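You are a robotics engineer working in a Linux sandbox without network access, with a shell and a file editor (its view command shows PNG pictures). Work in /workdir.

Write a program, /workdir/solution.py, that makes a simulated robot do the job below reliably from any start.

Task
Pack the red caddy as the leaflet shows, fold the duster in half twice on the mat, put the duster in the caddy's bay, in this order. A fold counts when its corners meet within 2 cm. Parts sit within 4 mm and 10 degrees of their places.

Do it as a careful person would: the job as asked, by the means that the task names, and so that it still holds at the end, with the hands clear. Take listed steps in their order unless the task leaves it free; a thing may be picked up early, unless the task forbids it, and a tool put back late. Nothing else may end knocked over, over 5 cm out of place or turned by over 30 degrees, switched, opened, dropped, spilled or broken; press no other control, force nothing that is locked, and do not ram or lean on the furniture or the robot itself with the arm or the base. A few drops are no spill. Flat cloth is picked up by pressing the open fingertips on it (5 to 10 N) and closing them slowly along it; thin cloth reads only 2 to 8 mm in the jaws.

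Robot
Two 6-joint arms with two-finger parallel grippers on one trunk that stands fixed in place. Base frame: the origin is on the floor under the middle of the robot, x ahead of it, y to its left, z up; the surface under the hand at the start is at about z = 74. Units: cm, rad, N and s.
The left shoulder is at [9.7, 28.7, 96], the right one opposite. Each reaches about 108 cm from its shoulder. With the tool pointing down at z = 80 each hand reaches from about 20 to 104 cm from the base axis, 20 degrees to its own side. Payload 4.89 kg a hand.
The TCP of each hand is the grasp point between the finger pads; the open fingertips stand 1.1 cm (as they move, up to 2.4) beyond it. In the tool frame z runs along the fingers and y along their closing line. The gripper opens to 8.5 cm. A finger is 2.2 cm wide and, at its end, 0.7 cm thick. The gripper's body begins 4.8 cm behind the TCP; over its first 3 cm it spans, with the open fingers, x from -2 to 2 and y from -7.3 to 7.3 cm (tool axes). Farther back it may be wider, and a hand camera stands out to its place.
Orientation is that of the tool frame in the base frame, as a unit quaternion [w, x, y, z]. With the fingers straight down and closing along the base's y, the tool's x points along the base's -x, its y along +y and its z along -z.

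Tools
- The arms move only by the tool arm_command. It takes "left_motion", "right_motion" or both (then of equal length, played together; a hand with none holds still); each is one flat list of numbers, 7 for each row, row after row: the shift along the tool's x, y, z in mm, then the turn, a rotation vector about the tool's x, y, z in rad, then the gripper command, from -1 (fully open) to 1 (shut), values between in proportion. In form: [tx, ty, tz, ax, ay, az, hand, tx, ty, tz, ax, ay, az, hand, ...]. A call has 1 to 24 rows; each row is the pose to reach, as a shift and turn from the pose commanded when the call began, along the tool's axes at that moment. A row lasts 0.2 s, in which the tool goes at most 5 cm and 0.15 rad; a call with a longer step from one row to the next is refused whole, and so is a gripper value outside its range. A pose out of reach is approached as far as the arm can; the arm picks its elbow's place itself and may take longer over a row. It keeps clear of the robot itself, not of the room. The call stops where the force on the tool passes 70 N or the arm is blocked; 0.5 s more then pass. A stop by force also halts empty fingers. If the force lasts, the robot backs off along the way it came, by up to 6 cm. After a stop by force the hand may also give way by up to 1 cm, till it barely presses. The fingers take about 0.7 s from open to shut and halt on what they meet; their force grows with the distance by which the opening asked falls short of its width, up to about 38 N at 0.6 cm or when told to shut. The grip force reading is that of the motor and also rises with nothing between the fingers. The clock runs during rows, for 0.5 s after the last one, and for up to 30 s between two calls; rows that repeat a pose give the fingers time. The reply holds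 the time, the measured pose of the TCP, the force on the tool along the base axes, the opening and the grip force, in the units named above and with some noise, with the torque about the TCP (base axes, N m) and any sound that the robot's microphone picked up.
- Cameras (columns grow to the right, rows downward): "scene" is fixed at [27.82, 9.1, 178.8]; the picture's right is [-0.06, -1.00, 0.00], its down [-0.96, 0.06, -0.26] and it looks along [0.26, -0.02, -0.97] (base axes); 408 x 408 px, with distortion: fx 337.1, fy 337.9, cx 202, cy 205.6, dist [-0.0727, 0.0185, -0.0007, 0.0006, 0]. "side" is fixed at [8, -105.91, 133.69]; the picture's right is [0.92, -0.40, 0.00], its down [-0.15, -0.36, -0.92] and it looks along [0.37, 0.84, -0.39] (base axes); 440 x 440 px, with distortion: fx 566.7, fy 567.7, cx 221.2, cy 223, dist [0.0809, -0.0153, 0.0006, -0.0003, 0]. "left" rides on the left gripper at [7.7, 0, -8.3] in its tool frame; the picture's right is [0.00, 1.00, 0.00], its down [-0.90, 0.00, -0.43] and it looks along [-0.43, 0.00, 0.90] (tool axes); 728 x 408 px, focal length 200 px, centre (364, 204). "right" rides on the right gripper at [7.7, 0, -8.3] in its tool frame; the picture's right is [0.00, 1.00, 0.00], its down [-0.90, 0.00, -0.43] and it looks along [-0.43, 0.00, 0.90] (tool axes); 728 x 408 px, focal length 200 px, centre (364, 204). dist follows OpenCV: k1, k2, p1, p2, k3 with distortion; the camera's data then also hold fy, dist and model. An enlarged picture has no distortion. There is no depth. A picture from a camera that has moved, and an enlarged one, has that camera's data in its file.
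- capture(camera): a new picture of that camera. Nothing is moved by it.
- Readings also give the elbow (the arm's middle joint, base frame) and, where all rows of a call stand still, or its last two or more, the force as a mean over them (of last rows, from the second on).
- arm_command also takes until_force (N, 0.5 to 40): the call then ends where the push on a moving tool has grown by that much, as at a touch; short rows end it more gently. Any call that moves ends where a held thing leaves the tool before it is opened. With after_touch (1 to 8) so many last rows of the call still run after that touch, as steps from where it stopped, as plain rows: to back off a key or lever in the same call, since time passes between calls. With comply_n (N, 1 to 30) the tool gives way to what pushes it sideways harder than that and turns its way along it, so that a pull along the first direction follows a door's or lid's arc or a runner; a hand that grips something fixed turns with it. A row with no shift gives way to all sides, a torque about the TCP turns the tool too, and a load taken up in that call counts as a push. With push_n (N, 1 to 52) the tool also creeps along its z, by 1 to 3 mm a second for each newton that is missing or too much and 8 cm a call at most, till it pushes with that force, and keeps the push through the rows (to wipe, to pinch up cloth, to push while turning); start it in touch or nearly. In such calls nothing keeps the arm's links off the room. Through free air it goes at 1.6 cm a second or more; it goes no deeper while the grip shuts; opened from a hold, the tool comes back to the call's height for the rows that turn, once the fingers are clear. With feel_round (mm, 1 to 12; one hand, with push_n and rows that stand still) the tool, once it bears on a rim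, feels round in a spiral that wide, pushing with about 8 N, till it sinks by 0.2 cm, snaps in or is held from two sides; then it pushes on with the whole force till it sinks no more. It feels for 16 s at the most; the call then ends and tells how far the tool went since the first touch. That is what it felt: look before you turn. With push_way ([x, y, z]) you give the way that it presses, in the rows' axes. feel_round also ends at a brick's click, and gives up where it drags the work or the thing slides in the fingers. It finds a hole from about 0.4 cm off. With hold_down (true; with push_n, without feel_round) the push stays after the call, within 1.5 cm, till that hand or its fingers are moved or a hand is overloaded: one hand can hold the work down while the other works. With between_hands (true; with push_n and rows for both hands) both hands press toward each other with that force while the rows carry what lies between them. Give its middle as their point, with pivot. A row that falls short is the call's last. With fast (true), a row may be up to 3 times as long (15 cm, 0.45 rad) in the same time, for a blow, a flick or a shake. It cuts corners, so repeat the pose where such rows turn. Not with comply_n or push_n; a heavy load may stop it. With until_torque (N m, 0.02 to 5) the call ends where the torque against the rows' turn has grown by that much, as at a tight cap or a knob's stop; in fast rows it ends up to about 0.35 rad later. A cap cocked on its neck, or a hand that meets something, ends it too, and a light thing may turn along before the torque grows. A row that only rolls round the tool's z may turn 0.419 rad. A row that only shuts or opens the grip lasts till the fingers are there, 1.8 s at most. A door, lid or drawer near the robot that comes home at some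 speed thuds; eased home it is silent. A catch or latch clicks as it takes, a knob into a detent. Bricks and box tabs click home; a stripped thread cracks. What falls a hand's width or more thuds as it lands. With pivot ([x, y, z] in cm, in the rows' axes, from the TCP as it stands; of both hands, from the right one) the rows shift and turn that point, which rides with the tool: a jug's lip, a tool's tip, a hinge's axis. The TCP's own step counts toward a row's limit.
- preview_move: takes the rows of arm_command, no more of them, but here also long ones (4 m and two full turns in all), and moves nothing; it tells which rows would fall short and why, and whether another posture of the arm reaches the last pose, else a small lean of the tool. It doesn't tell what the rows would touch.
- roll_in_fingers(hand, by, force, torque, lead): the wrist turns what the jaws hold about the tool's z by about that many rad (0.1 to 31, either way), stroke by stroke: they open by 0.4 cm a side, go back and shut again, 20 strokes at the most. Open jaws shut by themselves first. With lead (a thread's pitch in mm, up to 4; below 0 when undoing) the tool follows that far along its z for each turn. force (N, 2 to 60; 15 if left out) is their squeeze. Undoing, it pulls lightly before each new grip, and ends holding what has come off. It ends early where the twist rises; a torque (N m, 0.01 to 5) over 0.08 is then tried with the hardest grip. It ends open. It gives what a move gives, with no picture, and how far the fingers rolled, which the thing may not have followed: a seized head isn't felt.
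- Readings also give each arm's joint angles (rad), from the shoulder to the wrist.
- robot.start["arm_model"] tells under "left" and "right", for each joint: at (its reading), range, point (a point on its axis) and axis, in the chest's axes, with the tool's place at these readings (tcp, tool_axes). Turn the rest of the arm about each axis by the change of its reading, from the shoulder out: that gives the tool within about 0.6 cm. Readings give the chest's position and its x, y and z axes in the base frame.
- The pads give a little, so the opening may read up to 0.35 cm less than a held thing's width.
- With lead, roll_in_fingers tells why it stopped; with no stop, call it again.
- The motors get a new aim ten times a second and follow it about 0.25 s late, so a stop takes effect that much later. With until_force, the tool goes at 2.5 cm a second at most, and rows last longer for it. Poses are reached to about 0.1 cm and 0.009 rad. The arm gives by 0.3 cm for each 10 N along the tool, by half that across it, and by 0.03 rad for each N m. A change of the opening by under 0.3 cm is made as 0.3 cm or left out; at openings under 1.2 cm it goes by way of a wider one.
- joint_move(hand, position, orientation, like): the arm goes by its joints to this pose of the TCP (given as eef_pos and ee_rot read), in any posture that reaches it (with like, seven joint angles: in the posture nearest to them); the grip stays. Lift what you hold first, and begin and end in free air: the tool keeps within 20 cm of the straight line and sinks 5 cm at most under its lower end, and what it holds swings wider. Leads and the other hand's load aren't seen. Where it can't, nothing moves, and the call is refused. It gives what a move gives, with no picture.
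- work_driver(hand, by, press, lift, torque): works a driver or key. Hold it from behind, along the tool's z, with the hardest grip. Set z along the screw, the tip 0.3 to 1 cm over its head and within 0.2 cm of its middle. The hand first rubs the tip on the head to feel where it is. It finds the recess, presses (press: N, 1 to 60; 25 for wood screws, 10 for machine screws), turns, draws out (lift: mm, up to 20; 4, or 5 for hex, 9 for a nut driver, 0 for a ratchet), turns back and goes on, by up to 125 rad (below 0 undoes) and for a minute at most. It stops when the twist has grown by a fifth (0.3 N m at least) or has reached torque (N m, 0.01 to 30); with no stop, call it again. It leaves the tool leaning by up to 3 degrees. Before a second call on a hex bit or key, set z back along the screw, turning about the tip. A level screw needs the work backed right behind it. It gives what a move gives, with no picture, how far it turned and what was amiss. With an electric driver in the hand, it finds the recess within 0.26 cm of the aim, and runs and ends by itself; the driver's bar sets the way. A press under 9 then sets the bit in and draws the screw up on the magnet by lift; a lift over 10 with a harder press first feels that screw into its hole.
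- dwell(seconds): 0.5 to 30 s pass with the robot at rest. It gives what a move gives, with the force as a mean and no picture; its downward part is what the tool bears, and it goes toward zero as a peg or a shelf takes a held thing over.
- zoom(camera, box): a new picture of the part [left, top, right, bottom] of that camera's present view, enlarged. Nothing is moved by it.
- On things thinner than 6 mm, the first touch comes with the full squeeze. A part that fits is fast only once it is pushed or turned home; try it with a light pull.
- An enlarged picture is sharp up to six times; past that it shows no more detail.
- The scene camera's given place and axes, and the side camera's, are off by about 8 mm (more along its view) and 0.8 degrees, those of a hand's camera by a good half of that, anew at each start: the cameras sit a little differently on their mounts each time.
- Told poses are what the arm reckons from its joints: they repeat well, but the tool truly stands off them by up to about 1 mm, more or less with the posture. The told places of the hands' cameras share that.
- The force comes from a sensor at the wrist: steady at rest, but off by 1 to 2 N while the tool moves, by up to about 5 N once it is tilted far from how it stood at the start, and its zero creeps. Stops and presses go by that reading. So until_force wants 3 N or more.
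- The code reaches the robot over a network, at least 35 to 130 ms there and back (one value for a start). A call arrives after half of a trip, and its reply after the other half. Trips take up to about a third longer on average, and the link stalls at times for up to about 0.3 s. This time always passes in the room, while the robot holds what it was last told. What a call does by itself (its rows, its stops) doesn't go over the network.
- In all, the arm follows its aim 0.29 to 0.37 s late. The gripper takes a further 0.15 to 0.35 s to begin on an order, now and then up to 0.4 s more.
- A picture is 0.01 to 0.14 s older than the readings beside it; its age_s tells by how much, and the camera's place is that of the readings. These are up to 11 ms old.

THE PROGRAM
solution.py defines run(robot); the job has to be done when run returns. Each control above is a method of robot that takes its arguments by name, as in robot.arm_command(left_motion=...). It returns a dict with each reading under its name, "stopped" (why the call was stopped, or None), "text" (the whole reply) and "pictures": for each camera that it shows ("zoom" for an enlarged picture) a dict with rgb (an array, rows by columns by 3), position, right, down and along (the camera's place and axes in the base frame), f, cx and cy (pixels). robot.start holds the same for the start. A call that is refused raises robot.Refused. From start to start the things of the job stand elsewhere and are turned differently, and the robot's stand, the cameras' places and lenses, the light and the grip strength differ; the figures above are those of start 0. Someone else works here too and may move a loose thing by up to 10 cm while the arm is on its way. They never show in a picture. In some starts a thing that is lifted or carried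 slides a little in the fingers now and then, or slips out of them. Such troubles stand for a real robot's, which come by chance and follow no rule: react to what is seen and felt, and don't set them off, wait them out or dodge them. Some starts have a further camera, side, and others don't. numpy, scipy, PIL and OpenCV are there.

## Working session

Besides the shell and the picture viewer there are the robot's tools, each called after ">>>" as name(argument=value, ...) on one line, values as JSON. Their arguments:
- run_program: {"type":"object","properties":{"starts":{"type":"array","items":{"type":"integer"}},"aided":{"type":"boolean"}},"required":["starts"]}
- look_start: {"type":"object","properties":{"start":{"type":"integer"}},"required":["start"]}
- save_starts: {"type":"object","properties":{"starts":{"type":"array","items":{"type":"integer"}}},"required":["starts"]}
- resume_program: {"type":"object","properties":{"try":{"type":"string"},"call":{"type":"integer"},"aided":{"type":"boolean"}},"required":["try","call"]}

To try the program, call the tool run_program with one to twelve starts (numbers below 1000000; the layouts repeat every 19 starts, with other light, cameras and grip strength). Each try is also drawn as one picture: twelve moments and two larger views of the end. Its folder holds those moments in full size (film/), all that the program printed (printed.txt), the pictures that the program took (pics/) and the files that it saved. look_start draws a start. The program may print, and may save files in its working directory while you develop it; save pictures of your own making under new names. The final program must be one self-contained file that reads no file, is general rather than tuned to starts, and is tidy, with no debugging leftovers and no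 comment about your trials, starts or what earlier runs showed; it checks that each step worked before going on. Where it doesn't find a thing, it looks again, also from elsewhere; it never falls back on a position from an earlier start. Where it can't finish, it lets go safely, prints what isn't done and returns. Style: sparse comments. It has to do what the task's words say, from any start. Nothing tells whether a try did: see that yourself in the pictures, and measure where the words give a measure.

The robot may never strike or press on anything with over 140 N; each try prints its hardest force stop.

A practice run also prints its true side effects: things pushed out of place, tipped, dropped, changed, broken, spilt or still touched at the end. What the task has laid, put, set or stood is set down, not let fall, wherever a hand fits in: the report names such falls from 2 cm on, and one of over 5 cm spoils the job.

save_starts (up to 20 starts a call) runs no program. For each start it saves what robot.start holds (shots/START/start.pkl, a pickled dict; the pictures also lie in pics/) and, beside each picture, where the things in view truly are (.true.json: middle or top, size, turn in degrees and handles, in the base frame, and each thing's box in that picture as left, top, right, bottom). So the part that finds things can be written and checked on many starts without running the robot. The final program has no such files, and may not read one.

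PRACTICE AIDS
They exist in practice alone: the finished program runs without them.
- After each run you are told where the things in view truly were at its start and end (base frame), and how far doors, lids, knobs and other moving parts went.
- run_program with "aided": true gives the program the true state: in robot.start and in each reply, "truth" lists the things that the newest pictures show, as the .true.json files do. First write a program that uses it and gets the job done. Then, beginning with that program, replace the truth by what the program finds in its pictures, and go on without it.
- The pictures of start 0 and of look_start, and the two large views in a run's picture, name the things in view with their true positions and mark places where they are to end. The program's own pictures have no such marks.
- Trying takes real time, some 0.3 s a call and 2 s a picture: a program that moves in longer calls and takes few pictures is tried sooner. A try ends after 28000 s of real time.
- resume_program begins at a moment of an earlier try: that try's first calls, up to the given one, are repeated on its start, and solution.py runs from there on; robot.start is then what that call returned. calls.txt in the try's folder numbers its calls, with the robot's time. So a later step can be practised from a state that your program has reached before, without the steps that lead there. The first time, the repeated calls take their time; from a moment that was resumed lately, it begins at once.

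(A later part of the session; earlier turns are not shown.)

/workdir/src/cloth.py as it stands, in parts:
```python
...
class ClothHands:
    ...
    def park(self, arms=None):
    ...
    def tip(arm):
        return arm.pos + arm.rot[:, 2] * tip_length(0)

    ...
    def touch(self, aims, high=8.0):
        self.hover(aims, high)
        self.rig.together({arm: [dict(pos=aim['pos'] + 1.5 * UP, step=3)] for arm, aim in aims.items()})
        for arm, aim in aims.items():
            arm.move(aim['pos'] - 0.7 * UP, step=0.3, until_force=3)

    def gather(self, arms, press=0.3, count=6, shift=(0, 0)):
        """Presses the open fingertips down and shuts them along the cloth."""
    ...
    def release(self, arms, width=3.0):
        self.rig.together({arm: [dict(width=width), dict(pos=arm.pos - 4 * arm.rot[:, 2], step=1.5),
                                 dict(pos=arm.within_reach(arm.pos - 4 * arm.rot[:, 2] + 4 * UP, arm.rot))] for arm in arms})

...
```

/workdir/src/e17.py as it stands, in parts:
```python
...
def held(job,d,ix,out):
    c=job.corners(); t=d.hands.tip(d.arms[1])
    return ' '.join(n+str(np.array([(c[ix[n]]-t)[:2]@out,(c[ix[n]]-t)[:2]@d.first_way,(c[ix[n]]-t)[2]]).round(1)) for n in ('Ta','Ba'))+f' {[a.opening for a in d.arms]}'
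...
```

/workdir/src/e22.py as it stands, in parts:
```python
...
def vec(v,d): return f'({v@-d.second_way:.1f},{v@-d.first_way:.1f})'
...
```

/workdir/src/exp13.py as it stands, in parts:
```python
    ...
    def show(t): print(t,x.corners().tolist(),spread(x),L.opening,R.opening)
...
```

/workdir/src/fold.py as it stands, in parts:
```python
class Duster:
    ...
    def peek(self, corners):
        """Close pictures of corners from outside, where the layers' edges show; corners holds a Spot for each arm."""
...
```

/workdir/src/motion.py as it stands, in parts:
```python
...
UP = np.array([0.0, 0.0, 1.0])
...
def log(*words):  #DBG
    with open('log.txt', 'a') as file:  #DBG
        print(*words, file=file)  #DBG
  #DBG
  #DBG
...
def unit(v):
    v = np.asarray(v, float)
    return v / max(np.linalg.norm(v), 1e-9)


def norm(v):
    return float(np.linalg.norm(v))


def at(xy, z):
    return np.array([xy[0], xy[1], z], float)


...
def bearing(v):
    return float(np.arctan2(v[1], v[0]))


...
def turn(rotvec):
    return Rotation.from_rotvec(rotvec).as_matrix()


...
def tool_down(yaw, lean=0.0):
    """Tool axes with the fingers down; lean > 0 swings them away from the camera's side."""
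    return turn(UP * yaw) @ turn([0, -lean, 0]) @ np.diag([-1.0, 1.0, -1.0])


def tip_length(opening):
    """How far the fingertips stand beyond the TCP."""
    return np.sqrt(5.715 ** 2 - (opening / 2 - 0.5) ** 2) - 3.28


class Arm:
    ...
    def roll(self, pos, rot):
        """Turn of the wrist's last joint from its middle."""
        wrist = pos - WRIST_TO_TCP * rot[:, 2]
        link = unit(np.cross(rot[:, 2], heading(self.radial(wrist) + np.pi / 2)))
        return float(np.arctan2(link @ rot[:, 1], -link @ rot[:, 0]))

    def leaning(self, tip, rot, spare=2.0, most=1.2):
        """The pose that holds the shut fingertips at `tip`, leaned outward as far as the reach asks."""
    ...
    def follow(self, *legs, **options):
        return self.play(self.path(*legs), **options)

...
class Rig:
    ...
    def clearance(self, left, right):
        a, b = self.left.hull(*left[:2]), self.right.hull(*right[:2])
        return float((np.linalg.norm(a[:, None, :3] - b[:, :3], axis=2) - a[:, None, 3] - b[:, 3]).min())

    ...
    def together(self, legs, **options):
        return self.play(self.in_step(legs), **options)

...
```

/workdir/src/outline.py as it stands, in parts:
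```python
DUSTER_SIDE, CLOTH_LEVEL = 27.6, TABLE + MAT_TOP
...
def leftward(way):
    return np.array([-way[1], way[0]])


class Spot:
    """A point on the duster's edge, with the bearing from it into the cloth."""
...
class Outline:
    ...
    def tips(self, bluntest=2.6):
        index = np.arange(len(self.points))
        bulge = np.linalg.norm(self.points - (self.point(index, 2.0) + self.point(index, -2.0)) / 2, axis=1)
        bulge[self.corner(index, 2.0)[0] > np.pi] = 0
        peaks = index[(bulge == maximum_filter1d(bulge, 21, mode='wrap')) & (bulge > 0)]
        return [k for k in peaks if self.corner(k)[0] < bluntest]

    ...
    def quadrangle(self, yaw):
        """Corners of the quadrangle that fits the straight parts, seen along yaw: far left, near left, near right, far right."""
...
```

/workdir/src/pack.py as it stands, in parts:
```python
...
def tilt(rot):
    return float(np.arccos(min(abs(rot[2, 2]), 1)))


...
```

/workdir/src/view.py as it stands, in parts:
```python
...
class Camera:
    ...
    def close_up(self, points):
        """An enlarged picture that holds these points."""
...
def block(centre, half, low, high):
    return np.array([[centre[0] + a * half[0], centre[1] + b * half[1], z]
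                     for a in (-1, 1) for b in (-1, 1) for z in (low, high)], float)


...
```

```bash
cd /workdir && cat src/e13.py src/e17.py src/e22.py src/e18.py; cat w/p.py; cat w/see3.sh w/build.sh
```

```text
def tidy2(job,d,ix,stagger=0.0,slack=0.15,rounds=3,good=0.6):
    way,on=d.first_way,d.second_way; end={d.arms[1]:'a',d.arms[0]:'b'}
    for k in range(rounds):
        c=job.corners()[:,:2]; err={a:c[ix['B'+e]]+stagger*way+a.side*slack*on-c[ix['T'+e]] for a,e in end.items()}
        if max(map(norm,err.values()))<good or max(map(norm,err.values()))>7: break
        d.hands.slide({a:(c[ix['T'+e]]+2.5*unit(way+a.side*on),err[a]) for a,e in end.items()}); job.show(' slid')
def ridge_fold(job,d,ix,o,lean=0.6,inset=0.8,cinset=0.6,width=6.5,press=1.0,order='both',cw=4.5,cheight=0.5,cin=0.3,clean=0.35,stagger=0,slack=0.15):
    hands=d.hands; L,R=d.arms
    m,way,on=o.frame(bearing(d.first_way)); edge={R:o.leaves(m,-way),L:o.leaves(m,way)}
    def aim(arm,inset,lean,width):
        out=arm.side*way
        return hands.aim(arm,edge[arm]-out*(inset+1.1*np.cos(lean)),bearing(on),width,out,lean=lean)
    def pics(tag):
        for a in d.arms: job.keep(tag,d.cameras[a].close_up(block(edge[a],(6,6),74,78)))
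    hands.touch({R:aim(R,inset,lean,width),L:aim(L,cinset,lean,width)},6)
    for arms in {'HC':([R],[L]),'CH':([L],[R]),'both':(d.arms,)}[order]:
        job.rig.together({a:[dict(pos=a.pos-press*UP)]+[dict(pos=a.pos-press*UP-a.rot[:,2]*(tip_length(w)-tip_length(width)),width=w) for w in np.linspace(width,1.0,9)[1:]]+[dict(count=3)] for a in arms})
        job.show(f' gathered {[a.read("contact_force")[2].round() for a in d.arms]}')
    job.rig.together({a:[dict(pos=a.pos+(press+0.5)*UP,step=0.5),dict(width=3.0,count=2),dict(count=2),dict(pos=a.pos+6*UP,step=1.5)] for a in d.arms}); job.show(' released'); pics('touched')
    hands.park(); tidy2(job,d,ix,stagger,slack); o=d.look(); job.keep('end',job.scene.close_up(block(o.centre,(16,16),74,75)))
    m2=o.frame(bearing(d.first_way))[0]; edge={a:o.leaves(m,a.side*way) for a in d.arms}
    aims={a:aim(a,cin,clean,cw) for a in d.arms}
    hands.hover(aims,6); pics('touched')
    job.rig.together({a:[dict(pos=k['pos']+cheight*UP,step=1.2),dict(pos=k['pos']+cheight*UP-k['rot'][:,2]*(tip_length(0)-tip_length(cw)),width=0,count=6)] for a,k in aims.items()})
    job.show(f' clamped {[a.opening for a in d.arms]}')
    hands.lay_doubled(on)
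def run(robot):
    job=from_truth(robot); job.hand_camera.fix=np.array(FIX); job.duster=d=Duster(job); way,on=d.first_way,d.second_way
    d.hands.park()
    job.scene.fix=calibrate_on_mat([job.scene.close_up(place(job.mat,block((0,0),(22,24),74,76))).picture],job.mat)
    ix={n:i for i,n in NAMES.items()}; job.frame=(d.site[:2],-on,-way,NAMES); job.show('start')
    tidy2(job,d,ix,rounds=1); o=d.look(); job.show(f'TIDY {o.area:.0f}')
    ridge_fold(job,d,ix,o,**P); o=d.look(); job.show(f'FOLD2 {o.area:.0f}')
    job.keep('end',job.scene.close_up(block(o.centre,(14,14),74,75)))

def end_aim(d,arm,corner,out,across,width,inner,side,tiltc,lean):
    hands=d.hands
    aim=hands.aim(arm,corner-out*(inner-width/2)+side*across,bearing(out),width,-across,lean=lean)
    if aim is None: return None
    piv=aim['pos']+aim['rot'][:,2]*tip_length(width)
    aim['rot']=turn(np.cross(UP,at(out,0))*tiltc)@aim['rot']; aim['pos']=piv-aim['rot'][:,2]*tip_length(width)+UP*width/2*tiltc
    return aim
def plough(job,arms,out,tiltc,press):
    legs={}
    for a in arms:
        p0=a.pos-press*UP; width=a.width
        legs[a]=[dict(pos=p0)]+[dict(pos=p0-a.rot[:,2]*(tip_length(w)-tip_length(width))-at(out,0)*(width-w)/2-UP*tiltc*(width-w)/2,width=w) for w in np.linspace(width,0,8)[1:]]+[dict(count=3)]
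    job.rig.together(legs)
def held(job,d,ix,out):
    c=job.corners(); t=d.hands.tip(d.arms[1])
    return ' '.join(n+str(np.array([(c[ix[n]]-t)[:2]@out,(c[ix[n]]-t)[:2]@d.first_way,(c[ix[n]]-t)[2]]).round(1)) for n in ('Ta','Ba'))+f' {[a.opening for a in d.arms]}'
def end_fold(job,d,ix,o,width=4.2,inner=3.2,side=1.0,tiltc=0.1,press=0.4,lean=0.0,clean=0.6,cside=1.2,two=True,tiltend=0.7,over=0.0,apex=0.95,endh=1.2):
    hands=d.hands; L,R=d.arms; way,on=d.first_way,d.second_way
    q=o.quadrangle(bearing(way))   # crease a, hem a, hem b, crease b
    out=unit(q[1]-q[2]); across=leftward(-out)
    c=job.corners()[:,:2]
    aims={R:end_aim(d,R,c[ix['Ba']],out,across,width,inner,side,tiltc,lean)}
    if two:
        aims[L]=end_aim(d,L,q[0],out,-across,width,inner,cside,tiltc,clean)
        log('clear',job.rig.clearance(*[(aims[a]['pos'],aims[a]['rot']) for a in d.arms]))
    hands.touch(aims,6); arms=list(aims)
    def pic(tag): job.keep(tag,job.hand_camera.close_up(block(hands.tip(R),(6,6),hands.tip(R)[2]-3,hands.tip(R)[2]+3)))
    plough(job,arms,out,tiltc,press); job.show(' ploughed'); log('   ',held(job,d,ix,out))
    tips={a:hands.tip(a)[:2] for a in arms}; rots={a:a.rot for a in arms}
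    span=norm(tips[R]-side*across-c[ix['Bb']])+over; axis=np.cross(UP,at(-out,0))
    def go(*st):
        job.rig.together({a:[dict(**a.leaning(at(tips[a]-s*out,CLOTH_LEVEL+h),turn(axis*t)@rots[a],1.0),step=step) for s,h,t,step in st] for a in arms})
    go((3,4,0,1.2)); log('    up',held(job,d,ix,out)); pic('touched')
    go((span/2,span/2*apex,0,1.5)); job.show(' apex'); log('   ',held(job,d,ix,out))
    go((span-3,4,tiltend*0.8,1.5),(span,endh,tiltend,1.0)); job.show(' laid'); log('   ',held(job,d,ix,out)); pic('touched')
    hands.release(arms,2.4); job.show(' released')
    c=job.corners()[:,:2]; k=unit(-out-across)
    hands.slide({R:(c[ix['Ba']]-2.2*k,0.3*k)},2.0); job.show(' patted')
def run(robot):
    job=from_truth(robot); job.hand_camera.fix=np.array(FIX); job.duster=d=Duster(job); way,on=d.first_way,d.second_way
    d.hands.park()
    job.scene.fix=calibrate_on_mat([job.scene.close_up(place(job.mat,block((0,0),(22,24),74,76))).picture],job.mat)
    ix={n:i for i,n in NAMES.items()}; job.frame=(d.site[:2],-on,-way,NAMES); job.show('start')
    tidy2(job,d,ix,rounds=1); o=d.look(); job.show(f'TIDY {o.area:.0f}')
    end_fold(job,d,ix,o,**P); o=d.look(); job.show(f'FOLD2 {o.area:.0f}')
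    job.keep('end',job.scene.close_up(block(o.centre,(14,14),74,75)))
    q=o.quadrangle(bearing(way))
    job.keep('end',d.peek({d.arms[0]:Spot(q[2],bearing(on+way))})[0])

def plough2(job,a,out,dip,press,lead=2):
    p0=a.pos-press*UP; width=a.width
    gaps=[*np.arange(width,1.2,-0.5),0.6,0]; cmd=[g if g>1.2 else 0 for g in gaps]+[0]*(lead+2); gaps=[width]*lead+gaps+[0,0]
    a.follow(dict(pos=p0),*[dict(pos=p0-a.rot[:,2]*(tip_length(g)-tip_length(width))-at(out,dip)*(width-g)/2,width=w) for g,w in zip(gaps,cmd)])
def xv_fold(job,d,ix,o,xw=5.4,xin=1.3,xgap=1.5,width=3.6,inner=2.2,side=1.0,high=0.3,clean=0.6,cside=1.2,tiltend=0.7,short=1.6,endh=1.0,opn=3.0,sweep=4.5,sweeph=0.8):
    hands=d.hands; L,R=d.arms; way,on=d.first_way,d.second_way
    q=o.quadrangle(bearing(way)); out=unit(q[1]-q[2]); across=leftward(-out); k=unit(out-across)
    tip=o.points[(o.points@k).argmax()]
    crease=o.leaves(q[0]-2.5*out-4*across,across); ca=o.leaves(crease-cside*across-2*out,out)
    def pic(tag): job.keep(tag,job.hand_camera.close_up(block(hands.tip(R),(6,6),74.5,78)))
    aims={R:hands.aim(R,tip-xin*k,bearing(k)+np.pi/2,xw,k),L:end_aim(d,L,ca,out,-across,4.2,3.2,0,0.1,clean)}
    hands.touch(aims,6); plough2(job,L,out,0.1,0.3); job.show(f' crease {L.opening}')
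    p0=R.pos-0.2*UP
    R.follow(dict(pos=p0),dict(pos=p0+UP*(tip_length(xgap)-tip_length(xw)),width=xgap,count=5),dict(count=3)); job.show(' squeezed')
    R.follow(dict(pos=R.pos+0.4*UP),dict(width=3.4,count=2),dict(count=2),dict(pos=R.pos+3.5*UP,step=1.5)); job.show(' opened')
    aim=end_aim(d,R,tip,out,across,width,inner,side,0.0,0.0)
    hands.hover({R:aim},3); R.follow(dict(pos=aim['pos']+high*UP,step=1.0),dict(count=2)); job.show(f' down {R.read("contact_force")}'); pic('touched')
    plough2(job,R,out,0,0); job.show(' ploughed'); log('   ',held(job,d,ix,out))
    arms=d.arms; tips={a:hands.tip(a)[:2] for a in arms}; rots={a:a.rot for a in arms}
    span=(tips[R]-q[2])@out-short; axis=np.cross(UP,at(-out,0))
    def go(*st):
        job.rig.together({a:[dict(**a.leaning(at(tips[a]-s*out,CLOTH_LEVEL+h),turn(axis*t)@rots[a],1.0),step=step) for s,h,t,step in st] for a in arms})
    go((3,4,0,1.2)); log('    up',held(job,d,ix,out))
    go((span/2,span/2*0.95,0,1.5),(span-3,4,tiltend*0.8,1.5),(span,endh+0.6,tiltend,1.0)); job.show(' laid'); log('   ',held(job,d,ix,out)); pic('touched')
    job.rig.together({a:[dict(width=opn,count=2),dict(count=3)] for a in arms}); job.show(' opened')
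    def rear(a,s,h):
        rot=turn(axis*tiltend)@rots[a]; p=a.leaning(at(tips[a]-s*out,CLOTH_LEVEL+h),rot,1.0); r=p['rot']
        low=min((p['pos']+r[:,2]*tip_length(opn)+sy*r[:,1]*(opn/2+0.7)+sx*1.1*r[:,0])[2] for sx in(1,-1) for sy in (1,-1))
        return dict(pos=p['pos']+UP*(CLOTH_LEVEL+h-low),rot=r,step=0.8)
    job.rig.together({a:[rear(a,span,sweeph),rear(a,span+sweep,sweeph),rear(a,span+sweep,5)] for a in arms}); job.show(' swept')
def vec(v,d): return f'({v@-d.second_way:.1f},{v@-d.first_way:.1f})'
end_fold=xv_fold
def xx_fold(job,d,ix,o,xw=5.4,xin=1.3,xgap=1.3,cover=1.0,high=0.15,clean=0.6,cside=1.2,tiltend=0.7,short=1.4,endh=1.0,opn=3.0,roll=0.0,lback=2.2):
    hands=d.hands; L,R=d.arms; way,on=d.first_way,d.second_way
    q=o.quadrangle(bearing(way)); out=unit(q[1]-q[2]); across=leftward(-out); k=unit(out-across)
    tip=o.points[(o.points@k).argmax()]
    crease=o.leaves(q[0]-2.5*out-4*across,across); ca=o.leaves(crease-cside*across-2*out,out)
    def pic(tag): job.keep(tag,job.hand_camera.close_up(block(hands.tip(R),(6,6),74.5,78)))
    hands.touch({R:hands.aim(R,tip-xin*k,bearing(k)+np.pi/2,xw,k)},6); hands.gather([R],press=0.25); job.show(' shut'); log('   ',held(job,d,ix,out))
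    t0=hands.tip(R)[:2]; R.follow(dict(pos=R.pos+3*UP-at(k,0)*1.0,step=1),dict(count=2)); log('    up',held(job,d,ix,out)); pic('touched')
    hands.touch({L:end_aim(d,L,ca,out,-across,4.2,3.2,0,0.1,clean)},6); plough2(job,L,out,0.1,0.3); job.show(f' crease {L.opening}')
    arms=d.arms; tips={L:hands.tip(L)[:2],R:t0}; rots={a:a.rot for a in arms}
    span=(tips[R]-q[2])@out-short; axis=np.cross(UP,at(-out,0))
    def go(*st):
        job.rig.together({a:[dict(**a.leaning(at(tips[a]-(s-lback*(a is L)*min(1,s/span))*out,CLOTH_LEVEL+h),turn(axis*t)@turn(UP*roll*(a is R)*min(1,2*s/span))@rots[a],1.0),step=step) for s,h,t,step in st] for a in arms})
    r=span/2
    go((3,4,0,1.2),(r*0.55,r*0.75,0,1.5),(r,r*0.95,0,1.5)); log('    apex',held(job,d,ix,out))
    go(*[(r+r*np.sin(t),endh+(r*0.95-endh)*np.cos(t),tiltend*np.sin(t),1.2) for t in np.linspace(0,np.pi/2,7)[1:]]); log('    tilt',tilt(R.rot),tilt(L.rot)); job.show(' laid'); log('   ',held(job,d,ix,out)); pic('touched')
    job.rig.together({a:[dict(width=opn,count=2),dict(count=3)] for a in arms}); job.show(' opened')
    hands.release(arms,opn); job.show(' released'); hands.park([R])
    for n in range(2):
        c=job.corners(); kk=unit(-out-across)
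        job.keep('end',d.peek({L:Spot(q[2],bearing(-kk))})[0])
        hands.slide({L:(c[ix['Ba'],:2]-(0.5,2.0)[n]*kk,(0,0.6)[n]*kk)},2.0); job.show(' pressed')
end_fold=xx_fold

_play=Rig.play
def play(self,plans,**kw):
    r=_play(self,plans,**kw)
    if r and 'until_force' not in kw and getattr(self,'loud',0):
        import re,traceback
        log('   STOP',[f.name for f in traceback.extract_stack()[-5:-1]],r[:80],re.findall(r'(?:left|right) hand out of reach[^\n]*',self.reply['text']))
    return r
Rig.play=play
def vec(v,d): return f'({v@-d.second_way:.1f},{v@-d.first_way:.1f})'
def cycle(job,d,near,rng,names=None):
    L,R=d.arms; hands=d.hands; job.frame=None; way,on=d.first_way,d.second_way
    if names is None:
        middles=d.spread_out(near)
        c=job.corners(); l=local(d.site,c)
        names={i:('T' if l[i,0]>0 else 'B')+('b' if l[i,1]>0 else 'a') for i in range(4)}
        if len(set(names.values()))<4: log('BAD NAMES'); names=dict(enumerate(('Ta','Tb','Ba','Bb')))
        ix={n:i for i,n in names.items()}
        log('middles',[(round(norm(m-c[ix['T'+e],:2]),1),round(norm(m-c[ix['B'+e],:2]),1)) for m,e in zip(middles,'ba')],'held',np.sign(local(d.site,d.held)[0]))
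        job.frame=(d.site[:2],-on,-way,names); d.held=None
        if not d.fold_once(middles): return log('FAIL fold_once')
    job.ix=ix={n:i for i,n in names.items()}; job.frame=(d.site[:2],-on,-way,names)
    o=d.look(); job.show(f'FOLD1 {o.area:.0f}')
    if not 330<o.area<440: return
    q=o.quadrangle(bearing(way)); spots={R:Spot(q[1],bearing(way-on)),L:Spot(q[2],bearing(on+way))}; end={R:'a',L:'b'}
    for k in range(4):
        for a,v in zip(spots,d.peek(spots)): job.keep('f1'+end[a],v,names=names,spot=(spots[a].point,-flat(spots[a].inward)),outline=o.points)
        c=job.corners()[:,:2]; err={a:c[ix['B'+e]]+0.3*flat(spots[a].inward)-c[ix['T'+e]] for a,e in end.items()}
        if max(map(norm,err.values()))<0.9 or max(map(norm,err.values()))>6.5 or k==3: break
        hands.slide({a:(c[ix['T'+e]]+2.5*flat(spots[a].inward),err[a]) for a,e in end.items()}); job.show(' slid')
    o=d.look(); job.show(f'TIDY1 {o.area:.0f}')
    if job.spread()[1]>2.2: return
    P={k:v[rng.integers(len(v))] for k,v in VAR.items()}; log('VAR',P)
    if not d.fold_again(o,**P): return log('FAIL fold_again')
    o=d.look(); job.show(f'FOLD2 {o.area:.0f}')
    if o.area>260: return
    spot=Spot(o.quadrangle(bearing(way))[2],bearing(on+way))
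    def peek(tag,arm): job.keep(tag,d.peek({arm:spot})[0],names=names,spot=(spot.point,-flat(spot.inward)),outline=o.points)
    peek('f2',L)
    for k in range(2):
        c=job.corners(); mid=(c[ix['Bb']]+c[ix['Tb']])/2; err=(mid-c[ix['Ba']])[:2]+0.2*flat(spot.inward)
        if job.spread()[-1]<1.4 or norm(err)>4: break
        hands.slide({L:(c[ix['Ba'],:2]+2.0*flat(spot.inward),err)}); job.show(f' nudged by {vec(err,d)}')
        peek('f2',L)
    o=d.look(); job.show(f'TIDY2 {o.area:.0f}')
    if not d.put_in_bay(o): return log('FAIL bay')
    bay=place(job.caddy,BAY_PLACE); job.frame=(bay,flat(job.caddy[2]+np.pi/2),flat(job.caddy[2]),names)
    o=d.look(bay); job.show(f'BAY {o.area:.0f}')
    spot=Spot(o.quadrangle(job.caddy[2])[0],job.caddy[2]+1.25*np.pi)
    peek('bay',R)
    return bay
def run(robot):
    names=None
    if robot.start['clock']>5: job=from_truth(robot); names=globals().get('NAMES')
    else: job=Job(robot); job.stand_aside(job.rig.left); job.pack_caddy(); log('PACKED',job.rig.reply['clock'])
    job.rig.loud=1
    d=Duster(job); d.hands.park()
    job.scene.fix=calibrate_on_mat([job.scene.close_up(place(job.mat,block((0,0),(22,24),74,76))).picture],job.mat)
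    near=place(job.mat,(10,30)); rng=np.random.default_rng(int(job.rig.reply['clock']*100))
    for k in range(CYCLES):
        try: near=cycle(job,d,near,rng,names); names=None
        except Failed as e: log('FAILED',e); break
NAMES={0:'Tb',1:'Bb',2:'Ba',3:'Ta'}; FIX=[-0.009,0.002,0.002,-0.125,-0.041,-0.364]
P=dict(tiltend=0.5,roll=1.57,xw=3.8,xin=0.2,short=1.0,lback=3.0,endh=0.9,opn=2.2)
cd /workdir; d=$(ls -d runs/* | tail -1); cut -c1-170 $d/log.txt
python3 - <<E
import cv2,pickle,numpy as np
R=pickle.load(open('$d/rec.pkl','rb'))
ims=[cv2.imdecode(r['pic']['png'],1)[...,::-1] for r in R if r['tag'] in '${1:-touched hang end}'.split()]
ims=[i[:,110:620] if i.shape[1]>600 else i for i in ims]
ims=[cv2.resize(i,(i.shape[1]*${2:-260}//i.shape[0],${2:-260}),interpolation=cv2.INTER_AREA) for i in ims]; n=${3:-99}
rows=[np.hstack(ims[i:i+n]) for i in range(0,len(ims),n)]; W=max(r.shape[1] for r in rows)
cv2.imwrite("w/a.png",np.vstack([np.pad(r,((0,0),(0,W-r.shape[1]),(0,0))) for r in rows]))
E
cd /workdir; cat src/motion.py src/view.py src/edges.py src/things.py src/mat.py src/pack.py src/outline.py src/cloth.py src/fold.py src/job.py "$@" > solution.py; python -c "import solution"
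```

```bash
cd /workdir && cat src/motion.py src/outline.py; cat src/view.py
```

```text
from functools import cached_property, lru_cache
from itertools import product

import numpy as np
import cv2
from scipy.ndimage import gaussian_filter1d, maximum_filter1d
from scipy.optimize import least_squares
from scipy.spatial.transform import Rotation
from scipy.stats import theilslopes

UP = np.array([0.0, 0.0, 1.0])
FULL_OPEN = 8.5
ARM_LENGTH, WRIST_OFFSET, WRIST_LINK, WRIST_TO_TCP = 81.7, 13.4, 10.0, 24.2


def log(*words):  #DBG
    with open('log.txt', 'a') as file:  #DBG
        print(*words, file=file)  #DBG
  #DBG
  #DBG
class Failed(Exception):
    pass


def unit(v):
    v = np.asarray(v, float)
    return v / max(np.linalg.norm(v), 1e-9)


def norm(v):
    return float(np.linalg.norm(v))


def at(xy, z):
    return np.array([xy[0], xy[1], z], float)


def heading(angle):
    return np.array([np.cos(angle), np.sin(angle), 0.0])


def bearing(v):
    return float(np.arctan2(v[1], v[0]))


def wrap(angle, period=2 * np.pi):
    return (angle + period / 2) % period - period / 2


def turn(rotvec):
    return Rotation.from_rotvec(rotvec).as_matrix()


def rotvec(matrix):
    return Rotation.from_matrix(matrix).as_rotvec()


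def tool_down(yaw, lean=0.0):
    """Tool axes with the fingers down; lean > 0 swings them away from the camera's side."""
    return turn(UP * yaw) @ turn([0, -lean, 0]) @ np.diag([-1.0, 1.0, -1.0])


def tip_length(opening):
    """How far the fingertips stand beyond the TCP."""
    return np.sqrt(5.715 ** 2 - (opening / 2 - 0.5) ** 2) - 3.28


class Arm:
    def __init__(self, rig, name):
        self.rig, self.name = rig, name
        self.width = FULL_OPEN
        self.side = 1 if name == 'left' else -1
        joints = np.array(rig.reply['arm_model'][name]['point'], float)
        self.shoulder = joints[0] + rig.reply['chest position']
        self.sync()

    def read(self, key):
        return np.array(self.rig.reply[f'{self.name}_{key}'], float)

    def measured(self):
        w, x, y, z = self.read('ee_rot')
        return self.read('eef_pos'), Rotation.from_quat([x, y, z, w]).as_matrix()

    def sync(self):
        self.pos, self.rot = self.measured()

    @property
    def opening(self):
        return float(self.read('opening'))

    def radial(self, pos):
        """Bearing of the arm's plane when the wrist is over pos."""
        out = (pos - self.shoulder)[:2]
        return bearing(out) + self.side * np.arcsin(min(1, WRIST_OFFSET / norm(out)))

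    def slack(self, pos, rot):
        """Reach to spare at this tool pose."""
        wrist = pos - WRIST_TO_TCP * rot[:, 2]
        across = heading(self.radial(wrist) + np.pi / 2)
        span = wrist - WRIST_LINK * unit(np.cross(rot[:, 2], across)) - self.shoulder
        return ARM_LENGTH - norm(span - across * (span @ across))

    def within_reach(self, pos, rot, spare=2.0):
        pos = np.array(pos, float)
        for _ in range(80):
            if self.slack(pos, rot) >= spare:
                break
            pos -= at(unit((pos - self.shoulder)[:2]), 0)
        return pos

    def roll(self, pos, rot):
        """Turn of the wrist's last joint from its middle."""
        wrist = pos - WRIST_TO_TCP * rot[:, 2]
        link = unit(np.cross(rot[:, 2], heading(self.radial(wrist) + np.pi / 2)))
        return float(np.arctan2(link @ rot[:, 1], -link @ rot[:, 0]))

    def leaning(self, tip, rot, spare=2.0, most=1.2):
        """The pose that holds the shut fingertips at `tip`, leaned outward as far as the reach asks."""
        axis = heading(self.radial(tip) - np.pi / 2)
        for lean in np.arange(0, most, 0.04):
            leaned = turn(axis * lean) @ rot
            pos = tip - leaned[:, 2] * tip_length(0)
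            if self.slack(pos, leaned) >= spare:
                break
        return dict(pos=pos, rot=leaned)

    def hull(self, pos, rot):
        """Balls (x, y, z, radius) that cover the hand, its camera, the wrist and the forearm."""
        x, y, z = rot.T
        wrist = pos - WRIST_TO_TCP * z
        across = heading(self.radial(wrist) + np.pi / 2)
        knee = wrist - WRIST_LINK * unit(np.cross(z, across))
        cuff = knee + self.side * WRIST_OFFSET * across
        span = cuff - self.shoulder
        rise = np.sqrt(max(41 ** 2 - span @ span / 4, 0))
        elbow = self.shoulder + span * 0.52 + rise * unit(np.cross(span, across))
        rods = [(pos + 1.5 * z, pos - 4 * z, 2.0), (pos - 7 * z - 3.5 * y, pos - 7 * z + 3.5 * y, 2.7),
                (pos - 9 * z, wrist - 2 * z, 4.4), (pos + 7.7 * x - 9.5 * z, pos + 4 * x - 13 * z, 2.7),
                (wrist, knee, 4.5), (knee, cuff, 5.5), (cuff, elbow, 5.5)]
        return np.array([[*(a + (b - a) * t), radius] for a, b, radius in rods
                         for t in np.linspace(0, 1, int(norm(b - a) / radius) + 2)])

    def rows(self, poses):
        out = []
        for pos, rot, width in poses:
            out += [*(10 * self.rot.T @ (pos - self.pos)), *rotvec(self.rot.T @ rot),
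                    np.clip(1 - 2 * width / FULL_OPEN, -1, 1)]
        return [round(float(v), 5) for v in out]

    def line(self, pos=None, rot=None, width=None, step=4.5, count=None, start=None):
        p0, r0, w0 = start or (self.pos, self.rot, self.width)
        p1 = p0 if pos is None else np.asarray(pos, float)
        r1 = r0 if rot is None else rot
        w1 = w0 if width is None else width
        roll = 0.0
        if norm(rotvec(r0.T @ r1)) > 1.5:
            roll = self.roll(p1, r1) - self.roll(p0, r0)
        swing = rotvec(r0.T @ r1 @ turn(-UP * roll))
        count = max(count or 1, int(np.ceil(max(norm(p1 - p0) / step, (norm(swing) + abs(roll)) / 0.145))))
        return [(p0 + (p1 - p0) * t, r0 @ turn(swing * t) @ turn(UP * roll * t), w0 + (w1 - w0) * t)
                for t in np.arange(1, count + 1) / count]

    def play(self, poses, **options):
        return self.rig.play({self: poses}, **options)

    def path(self, *legs):
        poses = []
        for leg in legs:
            poses += self.line(**leg, start=poses[-1] if poses else None)
        return poses

    def follow(self, *legs, **options):
        return self.play(self.path(*legs), **options)

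    def move(self, pos=None, rot=None, width=None, step=4.5, count=None, hold=0, **options):
        poses = self.line(pos, rot, width, step, count)
        return self.play(poses + poses[-1:] * hold, **options)


class Rig:
    def __init__(self, robot):
        self.robot = robot
        self.reply = robot.start
        self.left, self.right = Arm(self, 'left'), Arm(self, 'right')

    def clearance(self, left, right):
        a, b = self.left.hull(*left[:2]), self.right.hull(*right[:2])
        return float((np.linalg.norm(a[:, None, :3] - b[:, :3], axis=2) - a[:, None, 3] - b[:, 3]).min())

    def in_step(self, legs):
        """Poses for several arms that pass each of their legs at the same time."""
        plans = {arm: [] for arm in legs}
        for stage in zip(*legs.values()):
            starts = [poses[-1] if poses else None for poses in plans.values()]
            count = max(len(arm.line(**leg, start=start)) for arm, leg, start in zip(legs, stage, starts))
            for arm, leg, start in zip(legs, stage, starts):
                plans[arm] += arm.line(**{**leg, 'count': count}, start=start)
        return plans

    def together(self, legs, **options):
        return self.play(self.in_step(legs), **options)

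    def play(self, plans, **options):
        length = max(map(len, plans.values()))
        plans = {arm: poses + poses[-1:] * (length - len(poses)) for arm, poses in plans.items()}
        for first in range(0, length, 24):
            chunk = {arm: poses[first:first + 24] for arm, poses in plans.items()}
            motions = {f'{arm.name}_motion': arm.rows(poses) for arm, poses in chunk.items()}
            self.reply = self.robot.arm_command(**motions, **options)
            stopped = self.reply['stopped']
            for arm, poses in chunk.items():
                arm.pos, arm.rot, arm.width = poses[-1]
                if norm(arm.read('eef_pos') - arm.pos) > 0.8 and norm(arm.read('contact_force')) < 10:
                    stopped = stopped or 'short of its aim'
            if stopped or 'push_n' in options:
                for arm in chunk:
                    arm.sync()
            if stopped:
                return stopped
        return None


DUSTER_SIDE, CLOTH_LEVEL = 27.6, TABLE + MAT_TOP


def yellow(rgb):
    hsv = cv2.cvtColor(cv2.GaussianBlur(rgb, (0, 0), 0.8), cv2.COLOR_RGB2HSV)
    return ((hsv[..., 0] > 16) & (hsv[..., 0] < 38) & (hsv[..., 1] > 70)).astype(np.uint8)


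def flat(angle):
    return heading(angle)[:2]


def leftward(way):
    return np.array([-way[1], way[0]])


class Spot:
    """A point on the duster's edge, with the bearing from it into the cloth."""

    def __init__(self, point, inward):
        self.point, self.inward = np.array(point, float), float(inward)


class Outline:
    """The duster's silhouette, counter-clockwise in even steps."""
    STEP = 0.25

    def __init__(self, points):
        area = cv2.contourArea(points.astype(np.float32), oriented=True)
        points = gaussian_filter1d(points if area > 0 else points[::-1], 1.0, axis=0, mode='wrap')
        closed = np.vstack([points, points[:1]])
        run = np.r_[0, np.linalg.norm(np.diff(closed, axis=0), axis=1).cumsum()]
        steps = np.arange(0, run[-1], self.STEP)
        self.points = np.stack([np.interp(steps, run, closed[:, i]) for i in (0, 1)], 1)
        moments = cv2.moments(self.points.astype(np.float32))
        self.area, self.centre = abs(area), np.array([moments['m10'], moments['m01']]) / moments['m00']

    def point(self, k, onward=0.0):
        return self.points[(k + np.round(np.divide(onward, self.STEP)).astype(int)) % len(self.points)]

    def nearest(self, point):
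        return int(np.linalg.norm(self.points - point, axis=1).argmin())

    def corner(self, k, span=4.0):
        """Inner angle and inward bisector at point k."""
        ahead, behind = self.point(k, span) - self.point(k, 0.5), self.point(k, -span) - self.point(k, -0.5)
        first = np.arctan2(ahead[..., 1], ahead[..., 0])
        angle = (np.arctan2(behind[..., 1], behind[..., 0]) - first) % (2 * np.pi)
        return angle, first + angle / 2

    def spot(self, k, span=3.0):
        return Spot(self.point(k), self.corner(k, span)[1])

    def tips(self, bluntest=2.6):
        index = np.arange(len(self.points))
        bulge = np.linalg.norm(self.points - (self.point(index, 2.0) + self.point(index, -2.0)) / 2, axis=1)
        bulge[self.corner(index, 2.0)[0] > np.pi] = 0
        peaks = index[(bulge == maximum_filter1d(bulge, 21, mode='wrap')) & (bulge > 0)]
        return [k for k in peaks if self.corner(k)[0] < bluntest]

    def straight(self, k, way, tolerance=0.8):
        """How far the outline runs straight on from point k."""
        for length in np.arange(3, 45, 0.5):
            run = self.point(k, way * np.arange(1, length, 0.5)) - self.point(k, way * 1.0)
            if np.abs(run @ leftward(unit(run[-1]))).max() > tolerance:
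                break
        return length - 1

    def ends(self):
        """The two points that lie farthest apart."""
        first = self.nearest(self.points[np.linalg.norm(self.points - self.centre, axis=1).argmax()])
        second = int(np.linalg.norm(self.points - self.points[first], axis=1).argmax())
        return int(np.linalg.norm(self.points - self.points[second], axis=1).argmax()), second

    def quadrangle(self, yaw):
        """Corners of the quadrangle that fits the straight parts, seen along yaw: far left, near left, near right, far right."""
        centre, _, angle = cv2.minAreaRect(self.points.astype(np.float32))
        pose = np.array([*centre, yaw + wrap(np.radians(angle) - yaw, np.pi / 2)])
        points = local(pose, self.points)
        half, lines = np.abs(points).max(0), []
        for axis, sign in ((0, 1), (1, 1), (0, -1), (1, -1)):
            on = points[(sign * points[:, axis] > 0.3 * half[axis]) & (np.abs(points[:, 1 - axis]) < 0.7 * half[1 - axis])]
            slope, offset = theilslopes(on[:, axis], on[:, 1 - axis], method='joint')[:2] if len(on) > 4 else (0, sign * half[axis])
            lines.append([*np.roll([1, -slope], axis), offset])
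        pairs = np.stack([lines, np.roll(lines, -1, 0)], 1)
        return place(pose, np.linalg.solve(pairs[..., :2], pairs[..., 2:])[..., 0])

    def frame(self, yaw):
        """Middle of that quadrangle and its directions ahead and to the left."""
        q = self.quadrangle(yaw)
        return q.mean(0), unit(q[0] + q[3] - q[1] - q[2]), unit(q[0] + q[1] - q[2] - q[3])

    def leaves(self, origin, way):
        """Where a ray from inside leaves the silhouette."""
        offset = self.points - origin
        return self.points[(np.abs(offset @ leftward(way)) + 100 * (offset @ way < 0)).argmin()]


class View:
    """A picture with its camera; `fix` is a small turn and shift in the camera's own axes."""

    def __init__(self, picture, fix=np.zeros(6)):
        self.picture, self.rgb = picture, picture['rgb']
        axes = np.array([picture['right'], picture['down'], picture['along']], float).T
        self.axes = axes @ turn(fix[:3])
        self.origin = np.array(picture['position'], float) + axes @ fix[3:]
        self.focal = np.array([picture['f'], picture.get('fy', picture['f'])])
        self.centre = np.array([picture['cx'], picture['cy']]) - 0.5
        self.dist = np.array(picture.get('dist', np.zeros(5)), float)
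        self.size = np.array(self.rgb.shape[1::-1])

    @cached_property
    def tones(self):
        return cv2.GaussianBlur(np.log(self.rgb.astype(np.float32) + 40), (0, 0), 1.0)

    def distort(self, p):
        k1, k2, p1, p2, k3 = self.dist
        x, y = p[..., 0], p[..., 1]
        r2 = np.minimum(x * x + y * y, 2.0)
        gain = 1 + r2 * (k1 + r2 * (k2 + r2 * k3))
        return np.stack([x * gain + 2 * p1 * x * y + p2 * (r2 + 2 * x * x),
                         y * gain + p1 * (r2 + 2 * y * y) + 2 * p2 * x * y], -1)

    def project(self, points):
        local = (np.asarray(points, float) - self.origin) @ self.axes
        p = local[..., :2] / np.maximum(local[..., 2:], 1e-3)
        return (self.distort(p) if self.dist.any() else p) * self.focal + self.centre

    def rays(self, pixels):
        seen = p = (np.asarray(pixels, float) - self.centre) / self.focal
        for _ in range(5 if self.dist.any() else 0):
            p = p + seen - self.distort(p)
        return np.concatenate([p, np.ones_like(p[..., :1])], -1) @ self.axes.T

    def on_level(self, pixels, z):
        rays = self.rays(pixels)
        return self.origin + rays * ((z - self.origin[2]) / np.minimum(rays[..., 2:], -1e-3))


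def sample(image, pixels):
    pixels = np.asarray(pixels, np.float32)
    flat = pixels.reshape(-1, pixels.shape[-2], 2)
    values = cv2.remap(image, flat[..., 0], flat[..., 1], cv2.INTER_LINEAR, borderMode=cv2.BORDER_REPLICATE)
    return values.reshape(pixels.shape[:-1] + image.shape[2:])


def in_picture(view, pixels, margin=2):
    return ((pixels > margin) & (pixels < view.size - 1 - margin)).all(-1)


def outside(points, size):
    """Signed distance from a rectangle (two sizes) or a circle (one size) about the origin."""
    if len(size) == 1:
        return np.linalg.norm(points, axis=-1) - size[0] / 2
    q = np.abs(points) - np.array(size) / 2
    return np.linalg.norm(np.maximum(q, 0), axis=-1) + np.minimum(q.max(-1), 0)


class Camera:
    def __init__(self, rig, name, arm=None):
        self.rig, self.name, self.arm = rig, name, arm
        self.first = rig.robot.start['pictures'].get(name) or rig.robot.capture(camera=name)['pictures'][name]
        self.fix = np.zeros(6)
        if arm:
            pos, rot = arm.measured()
            self.mount = {key: rot.T @ self.first[key] for key in ('right', 'down', 'along')}
            self.offset = rot.T @ (self.first['position'] - pos)

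    def present(self):
        picture = dict(self.first)
        if self.arm:
            pos, rot = self.arm.measured()
            picture.update({key: rot @ axis for key, axis in self.mount.items()}, position=pos + rot @ self.offset)
        return View(picture, self.fix)

    def whole(self):
        return View(self.rig.robot.capture(camera=self.name)['pictures'][self.name], self.fix)

    def close_up(self, points):
        """An enlarged picture that holds these points."""
        view = self.present()
        pixels = np.clip(view.project(points), 0, view.size)
        low, high = pixels.min(0), pixels.max(0)
        share = max(((high - low) / view.size).max(), 1 / 6)
        if share > 0.9:
            return self.whole()
        half = view.size * share / 2
        middle = np.clip((low + high) / 2, half, view.size - half)
        box = [int(round(v)) for v in (*(middle - half), *(middle + half))]
        return View(self.rig.robot.zoom(camera=self.name, box=box)['pictures']['zoom'], self.fix)


def place(pose, points):
    """From the flat frame (x, y, yaw) of a thing to the base frame."""
    points = np.array(points, float)
    c, s = np.cos(pose[2]), np.sin(pose[2])
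    points[..., :2] = points[..., :2] @ np.array([[c, s], [-s, c]]) + pose[:2]
    return points


def local(pose, points):
    c, s = np.cos(pose[2]), np.sin(pose[2])
    return (np.asarray(points, float)[..., :2] - pose[:2]) @ np.array([[c, -s], [s, c]])


def block(centre, half, low, high):
    return np.array([[centre[0] + a * half[0], centre[1] + b * half[1], z]
                     for a in (-1, 1) for b in (-1, 1) for z in (low, high)], float)


def room_left(points, obstacles):
    return min(float(np.maximum(outside(local(pose, points), size), points[..., 2] - top).min())
               for pose, size, top in obstacles)
```

```bash
cd /workdir && cat > src/e23.py <<'E'

def xx2(job,d,ix,o,xw=3.8,xin=0.2,lean=(0.6,0.0),endlean=(0.7,0.6),roll=(1.57,-1.57),short=(1.0,1.0),endh=0.9,opn=3.0,drag=2.0,post='spread',lxin=0.5):
    hands=d.hands; L,R=d.arms; way,on=d.first_way,d.second_way
    q=o.quadrangle(bearing(way)); out=unit(q[1]-q[2]); across=leftward(-out)
    ks={a:unit(out+a.side*across) for a in d.arms}; tips={a:o.points[(o.points@ks[a]).argmax()] for a in d.arms}
    goal={a:o.points[(o.points@unit(-out+a.side*across)).argmax()] for a in d.arms}
    log('tips',[vec(tips[a]-d.site[:2],d) for a in d.arms],[vec(goal[a]-d.site[:2],d) for a in d.arms])
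    def pic(tag,a): job.keep(tag,d.cameras[a].close_up(block(hands.tip(a),(6,6),74.5,78)))
    t0={}; yaw={}
    for i,a in ((1,R),(0,L)):
        aim=hands.aim(a,tips[a]-(lxin,xin)[i]*ks[a],bearing(ks[a])+np.pi/2,xw,ks[a],lean=lean[i])
        if a is L: log('clear',job.rig.clearance((aim['pos'],aim['rot']),(R.pos,R.rot)))
        hands.touch({a:aim},6); hands.gather([a],press=0.25); job.show(f' shut {a.opening}')
        t0[a]=hands.tip(a)[:2]; yaw[a]=bearing(a.rot[:,1])-np.pi/2
    log('   ',held(job,d,ix,out))
    def pose(a,s,xy,h):
        i=d.arms.index(a); l=lean[i]+(endlean[i]-lean[i])*s
        rot=turn(np.cross(UP,at(a.side*across+out*np.cos(np.pi*s),0))*l/2**0.5)@tool_down(yaw[a]+roll[i]*s)
        return a.leaning(at(xy,CLOTH_LEVEL+h),rot,1.0)
    end={a:goal[a]-short[i]*unit(-out+a.side*across) for i,a in enumerate(d.arms)}
    def stage(t):
        res={}
        for a in d.arms:
            e=end[a]+drag*out; r=norm(e-t0[a])/2
            res[a]=dict(**pose(a,t,t0[a]+(e-t0[a])*(1-np.cos(np.pi*t))/2*(0.75+0.25*t)+(e-t0[a])*0.25*t*(1-t),endh*t+r*0.88*np.sin(np.pi*t)),step=1.5)
        return res
    st=[stage(t) for t in np.linspace(0,1,13)[1:]]+[{a:dict(**pose(a,1,end[a],endh),step=0.8) for a in d.arms}]
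    log('clear',[round(job.rig.clearance(*[(s[a]['pos'],s[a]['rot']) for a in d.arms]),1) for s in st],'roll',[round(a.roll(st[-1][a]['pos'],st[-1][a]['rot']),1) for a in d.arms])
    def go(st): return job.rig.together({a:[s[a] for s in st] for a in d.arms})
    log(go(st[:2])); log('    up',held(job,d,ix,out)); pic('touched',R)
    log(go(st[2:6])); log('    apex',held(job,d,ix,out)); pic('touched',R)
    log(go(st[6:])); job.show(f' laid {tilt(L.rot):.2f} {tilt(R.rot):.2f}'); log('   ',held(job,d,ix,out)); pic('touched',R)
    job.rig.together({a:[dict(width=opn,count=2),dict(count=3)] for a in d.arms}); job.show(' opened')
    hands.release(d.arms,opn); job.show(' released'); hands.park([R])
    kk=unit(-out-across)
    job.keep('end',d.peek({L:Spot(q[2],bearing(-kk))})[0])
    if post=='spread':
        aim=hands.aim(L,goal[R]-3*kk,bearing(kk)+np.pi/2,0.0,L.rot[:2,0]); hands.touch({L:aim},4)
        p=L.pos-0.1*UP; L.follow(dict(pos=p),dict(pos=p-L.rot[:,2]*(tip_length(4.5)-tip_length(0)),width=4.5,count=4),dict(count=3),dict(pos=p+4*UP,step=1.2)); job.show(' spread')
end_fold=xx2
E
cat > w/p.py <<'E'
NAMES={0:'Tb',1:'Bb',2:'Ba',3:'Ta'}; FIX=[-0.009,0.002,0.002,-0.125,-0.041,-0.364]
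P=dict()
E
sh w/build.sh src/dbg.py src/e13.py src/e17.py src/e22.py src/e23.py w/p.py
```

```text
(no output)
```

>>> resume_program(try="047_start13", call=279, aided=true)

```text
start 13: the program ran to its end; ended at 614 s after 43 calls; force stops 0; side effects: none; picture: runs/077_start13/film.png
truly, at the start (base frame, cm): breakdown caddy middle [76.5, -38.5, 75.3], turned -90.0 degrees; chain lube can middle [86.0, -18.5, 79.4], turned -90.0 degrees; brake fluid bottle middle [86.0, 3.5, 78.4], turned -90.0 degrees; bulb carton middle [86.0, -7.5, 77.3], turned -90.0 degrees; patch tin middle [75.5, -7.5, 75.7], turned -90.0 degrees; fuse carton middle [65.5, -18.5, 75.6], turned -90.0 degrees; tape roll middle [75.5, 3.5, 75.4], turned -90.0 degrees; spark plug carton middle [75.5, -18.5, 75.6], turned -90.0 degrees; box spanner middle [65.5, -2.5, 75.5], turned -90.0 degrees; duster middle [92.3, 24.4, 76.0], its own corners [[85.7, 31.3, 75.3], [90.9, 24.9, 74.2], [88.4, 19.4, 77.6], [97.4, 33.9, 74.1]], 29% lying open; mat top [75.5, -7.5, 74.5], turned -90.0 degrees; caddy's bay top [67.9, -38.5, 74.3], turned -90.0 degrees; rubber mat middle [75.5, -7.5, 74.2], turned -90.0 degrees
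truly, at the end (base frame, cm): breakdown caddy middle [76.5, -38.5, 75.3], turned -90.0 degrees; chain lube can middle [91.2, -32.3, 80.3], turned -90.0 degrees; brake fluid bottle middle [91.2, -38.5, 79.3], turned -90.0 degrees; bulb carton middle [91.0, -44.7, 78.2], turned -90.0 degrees; patch tin middle [85.0, -32.4, 76.6], turned -90.0 degrees; fuse carton middle [85.0, -38.7, 76.5], turned -90.0 degrees; tape roll middle [85.2, -44.7, 76.3], turned -90.0 degrees; spark plug carton middle [79.5, -33.8, 76.5], turned -90.0 degrees; box spanner middle [79.6, -43.3, 76.4], turned -90.0 degrees; duster middle [82.6, -3.2, 75.2], its own corners [[88.7, -3.8, 74.7], [88.7, -3.5, 74.6], [92.8, -3.5, 76.9], [91.8, -3.8, 76.8]], 24% lying open; mat top [75.5, -7.5, 74.5], turned -90.0 degrees; caddy's bay top [67.9, -38.5, 74.3], turned -90.0 degrees; rubber mat middle [75.5, -7.5, 74.2], turned -90.0 degrees; leaflet middle [106.7, -14.8, 87.3], turned -89.0 degrees
```

```bash
cd /workdir && sh w/see3.sh "touched end" 300 3
```

```text
start t518 Ba(-14.1,6.4,0.9) Bb(13.3,7.6,0.1) Ta(-11.6,5.8,0.5) Tb(15.2,4.0,0.7) [2.6, 4.1]
 slid t531 Ba(-14.3,6.4,0.4) Bb(13.3,7.6,0.1) Ta(-13.9,6.6,0.4) Tb(12.9,7.8,0.7) [0.4, 0.7]
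TIDY 355 t534 Ba(-14.3,6.4,0.4) Bb(13.3,7.6,0.1) Ta(-13.9,6.6,0.4) Tb(12.9,7.8,0.7) [0.4, 0.7]
tips ['(-13.4,-5.8)', '(-14.1,6.7)'] ['(13.7,-4.7)', '(13.0,8.0)']
 shut 0.51 t550 Ba(-13.8,6.6,0.3) Bb(13.4,7.7,0.1) Ta(-13.9,6.4,1.2) Tb(13.0,7.9,0.7) [0.7, 0.9]
clear 6.043736582866464
 shut 0.54 t564 Ba(-13.9,6.5,0.3) Bb(13.4,7.8,0.1) Ta(-13.9,6.5,1.3) Tb(12.9,8.0,0.7) [0.7, 1.0]
    Ta[-0.   0.   1.5] Ba[-0.   0.   0.5] [0.54, 0.24]
clear [5.8, 5.6, 5.4, 5.4, 5.6, 5.8, 6.2, 6.7, 6.8, 7.0, 7.5, 6.7, 7.0] roll [-1.6, 0.2]
None
    up Ta[0.1 0.  1.5] Ba[-0.  -0.1  0.5] [0.0, 0.24]
None
    apex Ta[-0.1 -0.2  1.5] Ba[0.1 0.  0.5] [0.0, 0.24]
None
 laid 0.70 0.21 t574 Ba(12.3,7.2,1.6) Bb(13.4,7.8,0.1) Ta(12.5,7.6,2.6) Tb(13.3,7.9,0.1) 2.7
    Ta[-0.2 -0.3  1.7] Ba[0.1 0.  0.7] [0.0, 0.24]
 opened t577 Ba(14.7,9.1,3.9) Bb(13.4,7.8,0.1) Ta(14.6,8.6,3.2) Tb(13.3,7.9,0.2) 4.2
 released t578 Ba(16.2,10.1,2.8) Bb(13.4,7.8,0.1) Ta(15.6,9.8,2.7) Tb(13.3,7.9,0.2) 4.5
 spread t603 Ba(16.3,10.7,2.4) Bb(13.4,7.8,0.1) Ta(15.4,10.2,2.3) Tb(13.2,8.0,0.2) 4.7
FOLD2 183 t607 Ba(16.3,10.7,2.4) Bb(13.4,7.8,0.1) Ta(15.4,10.2,2.3) Tb(13.2,8.0,0.2) 4.7
```

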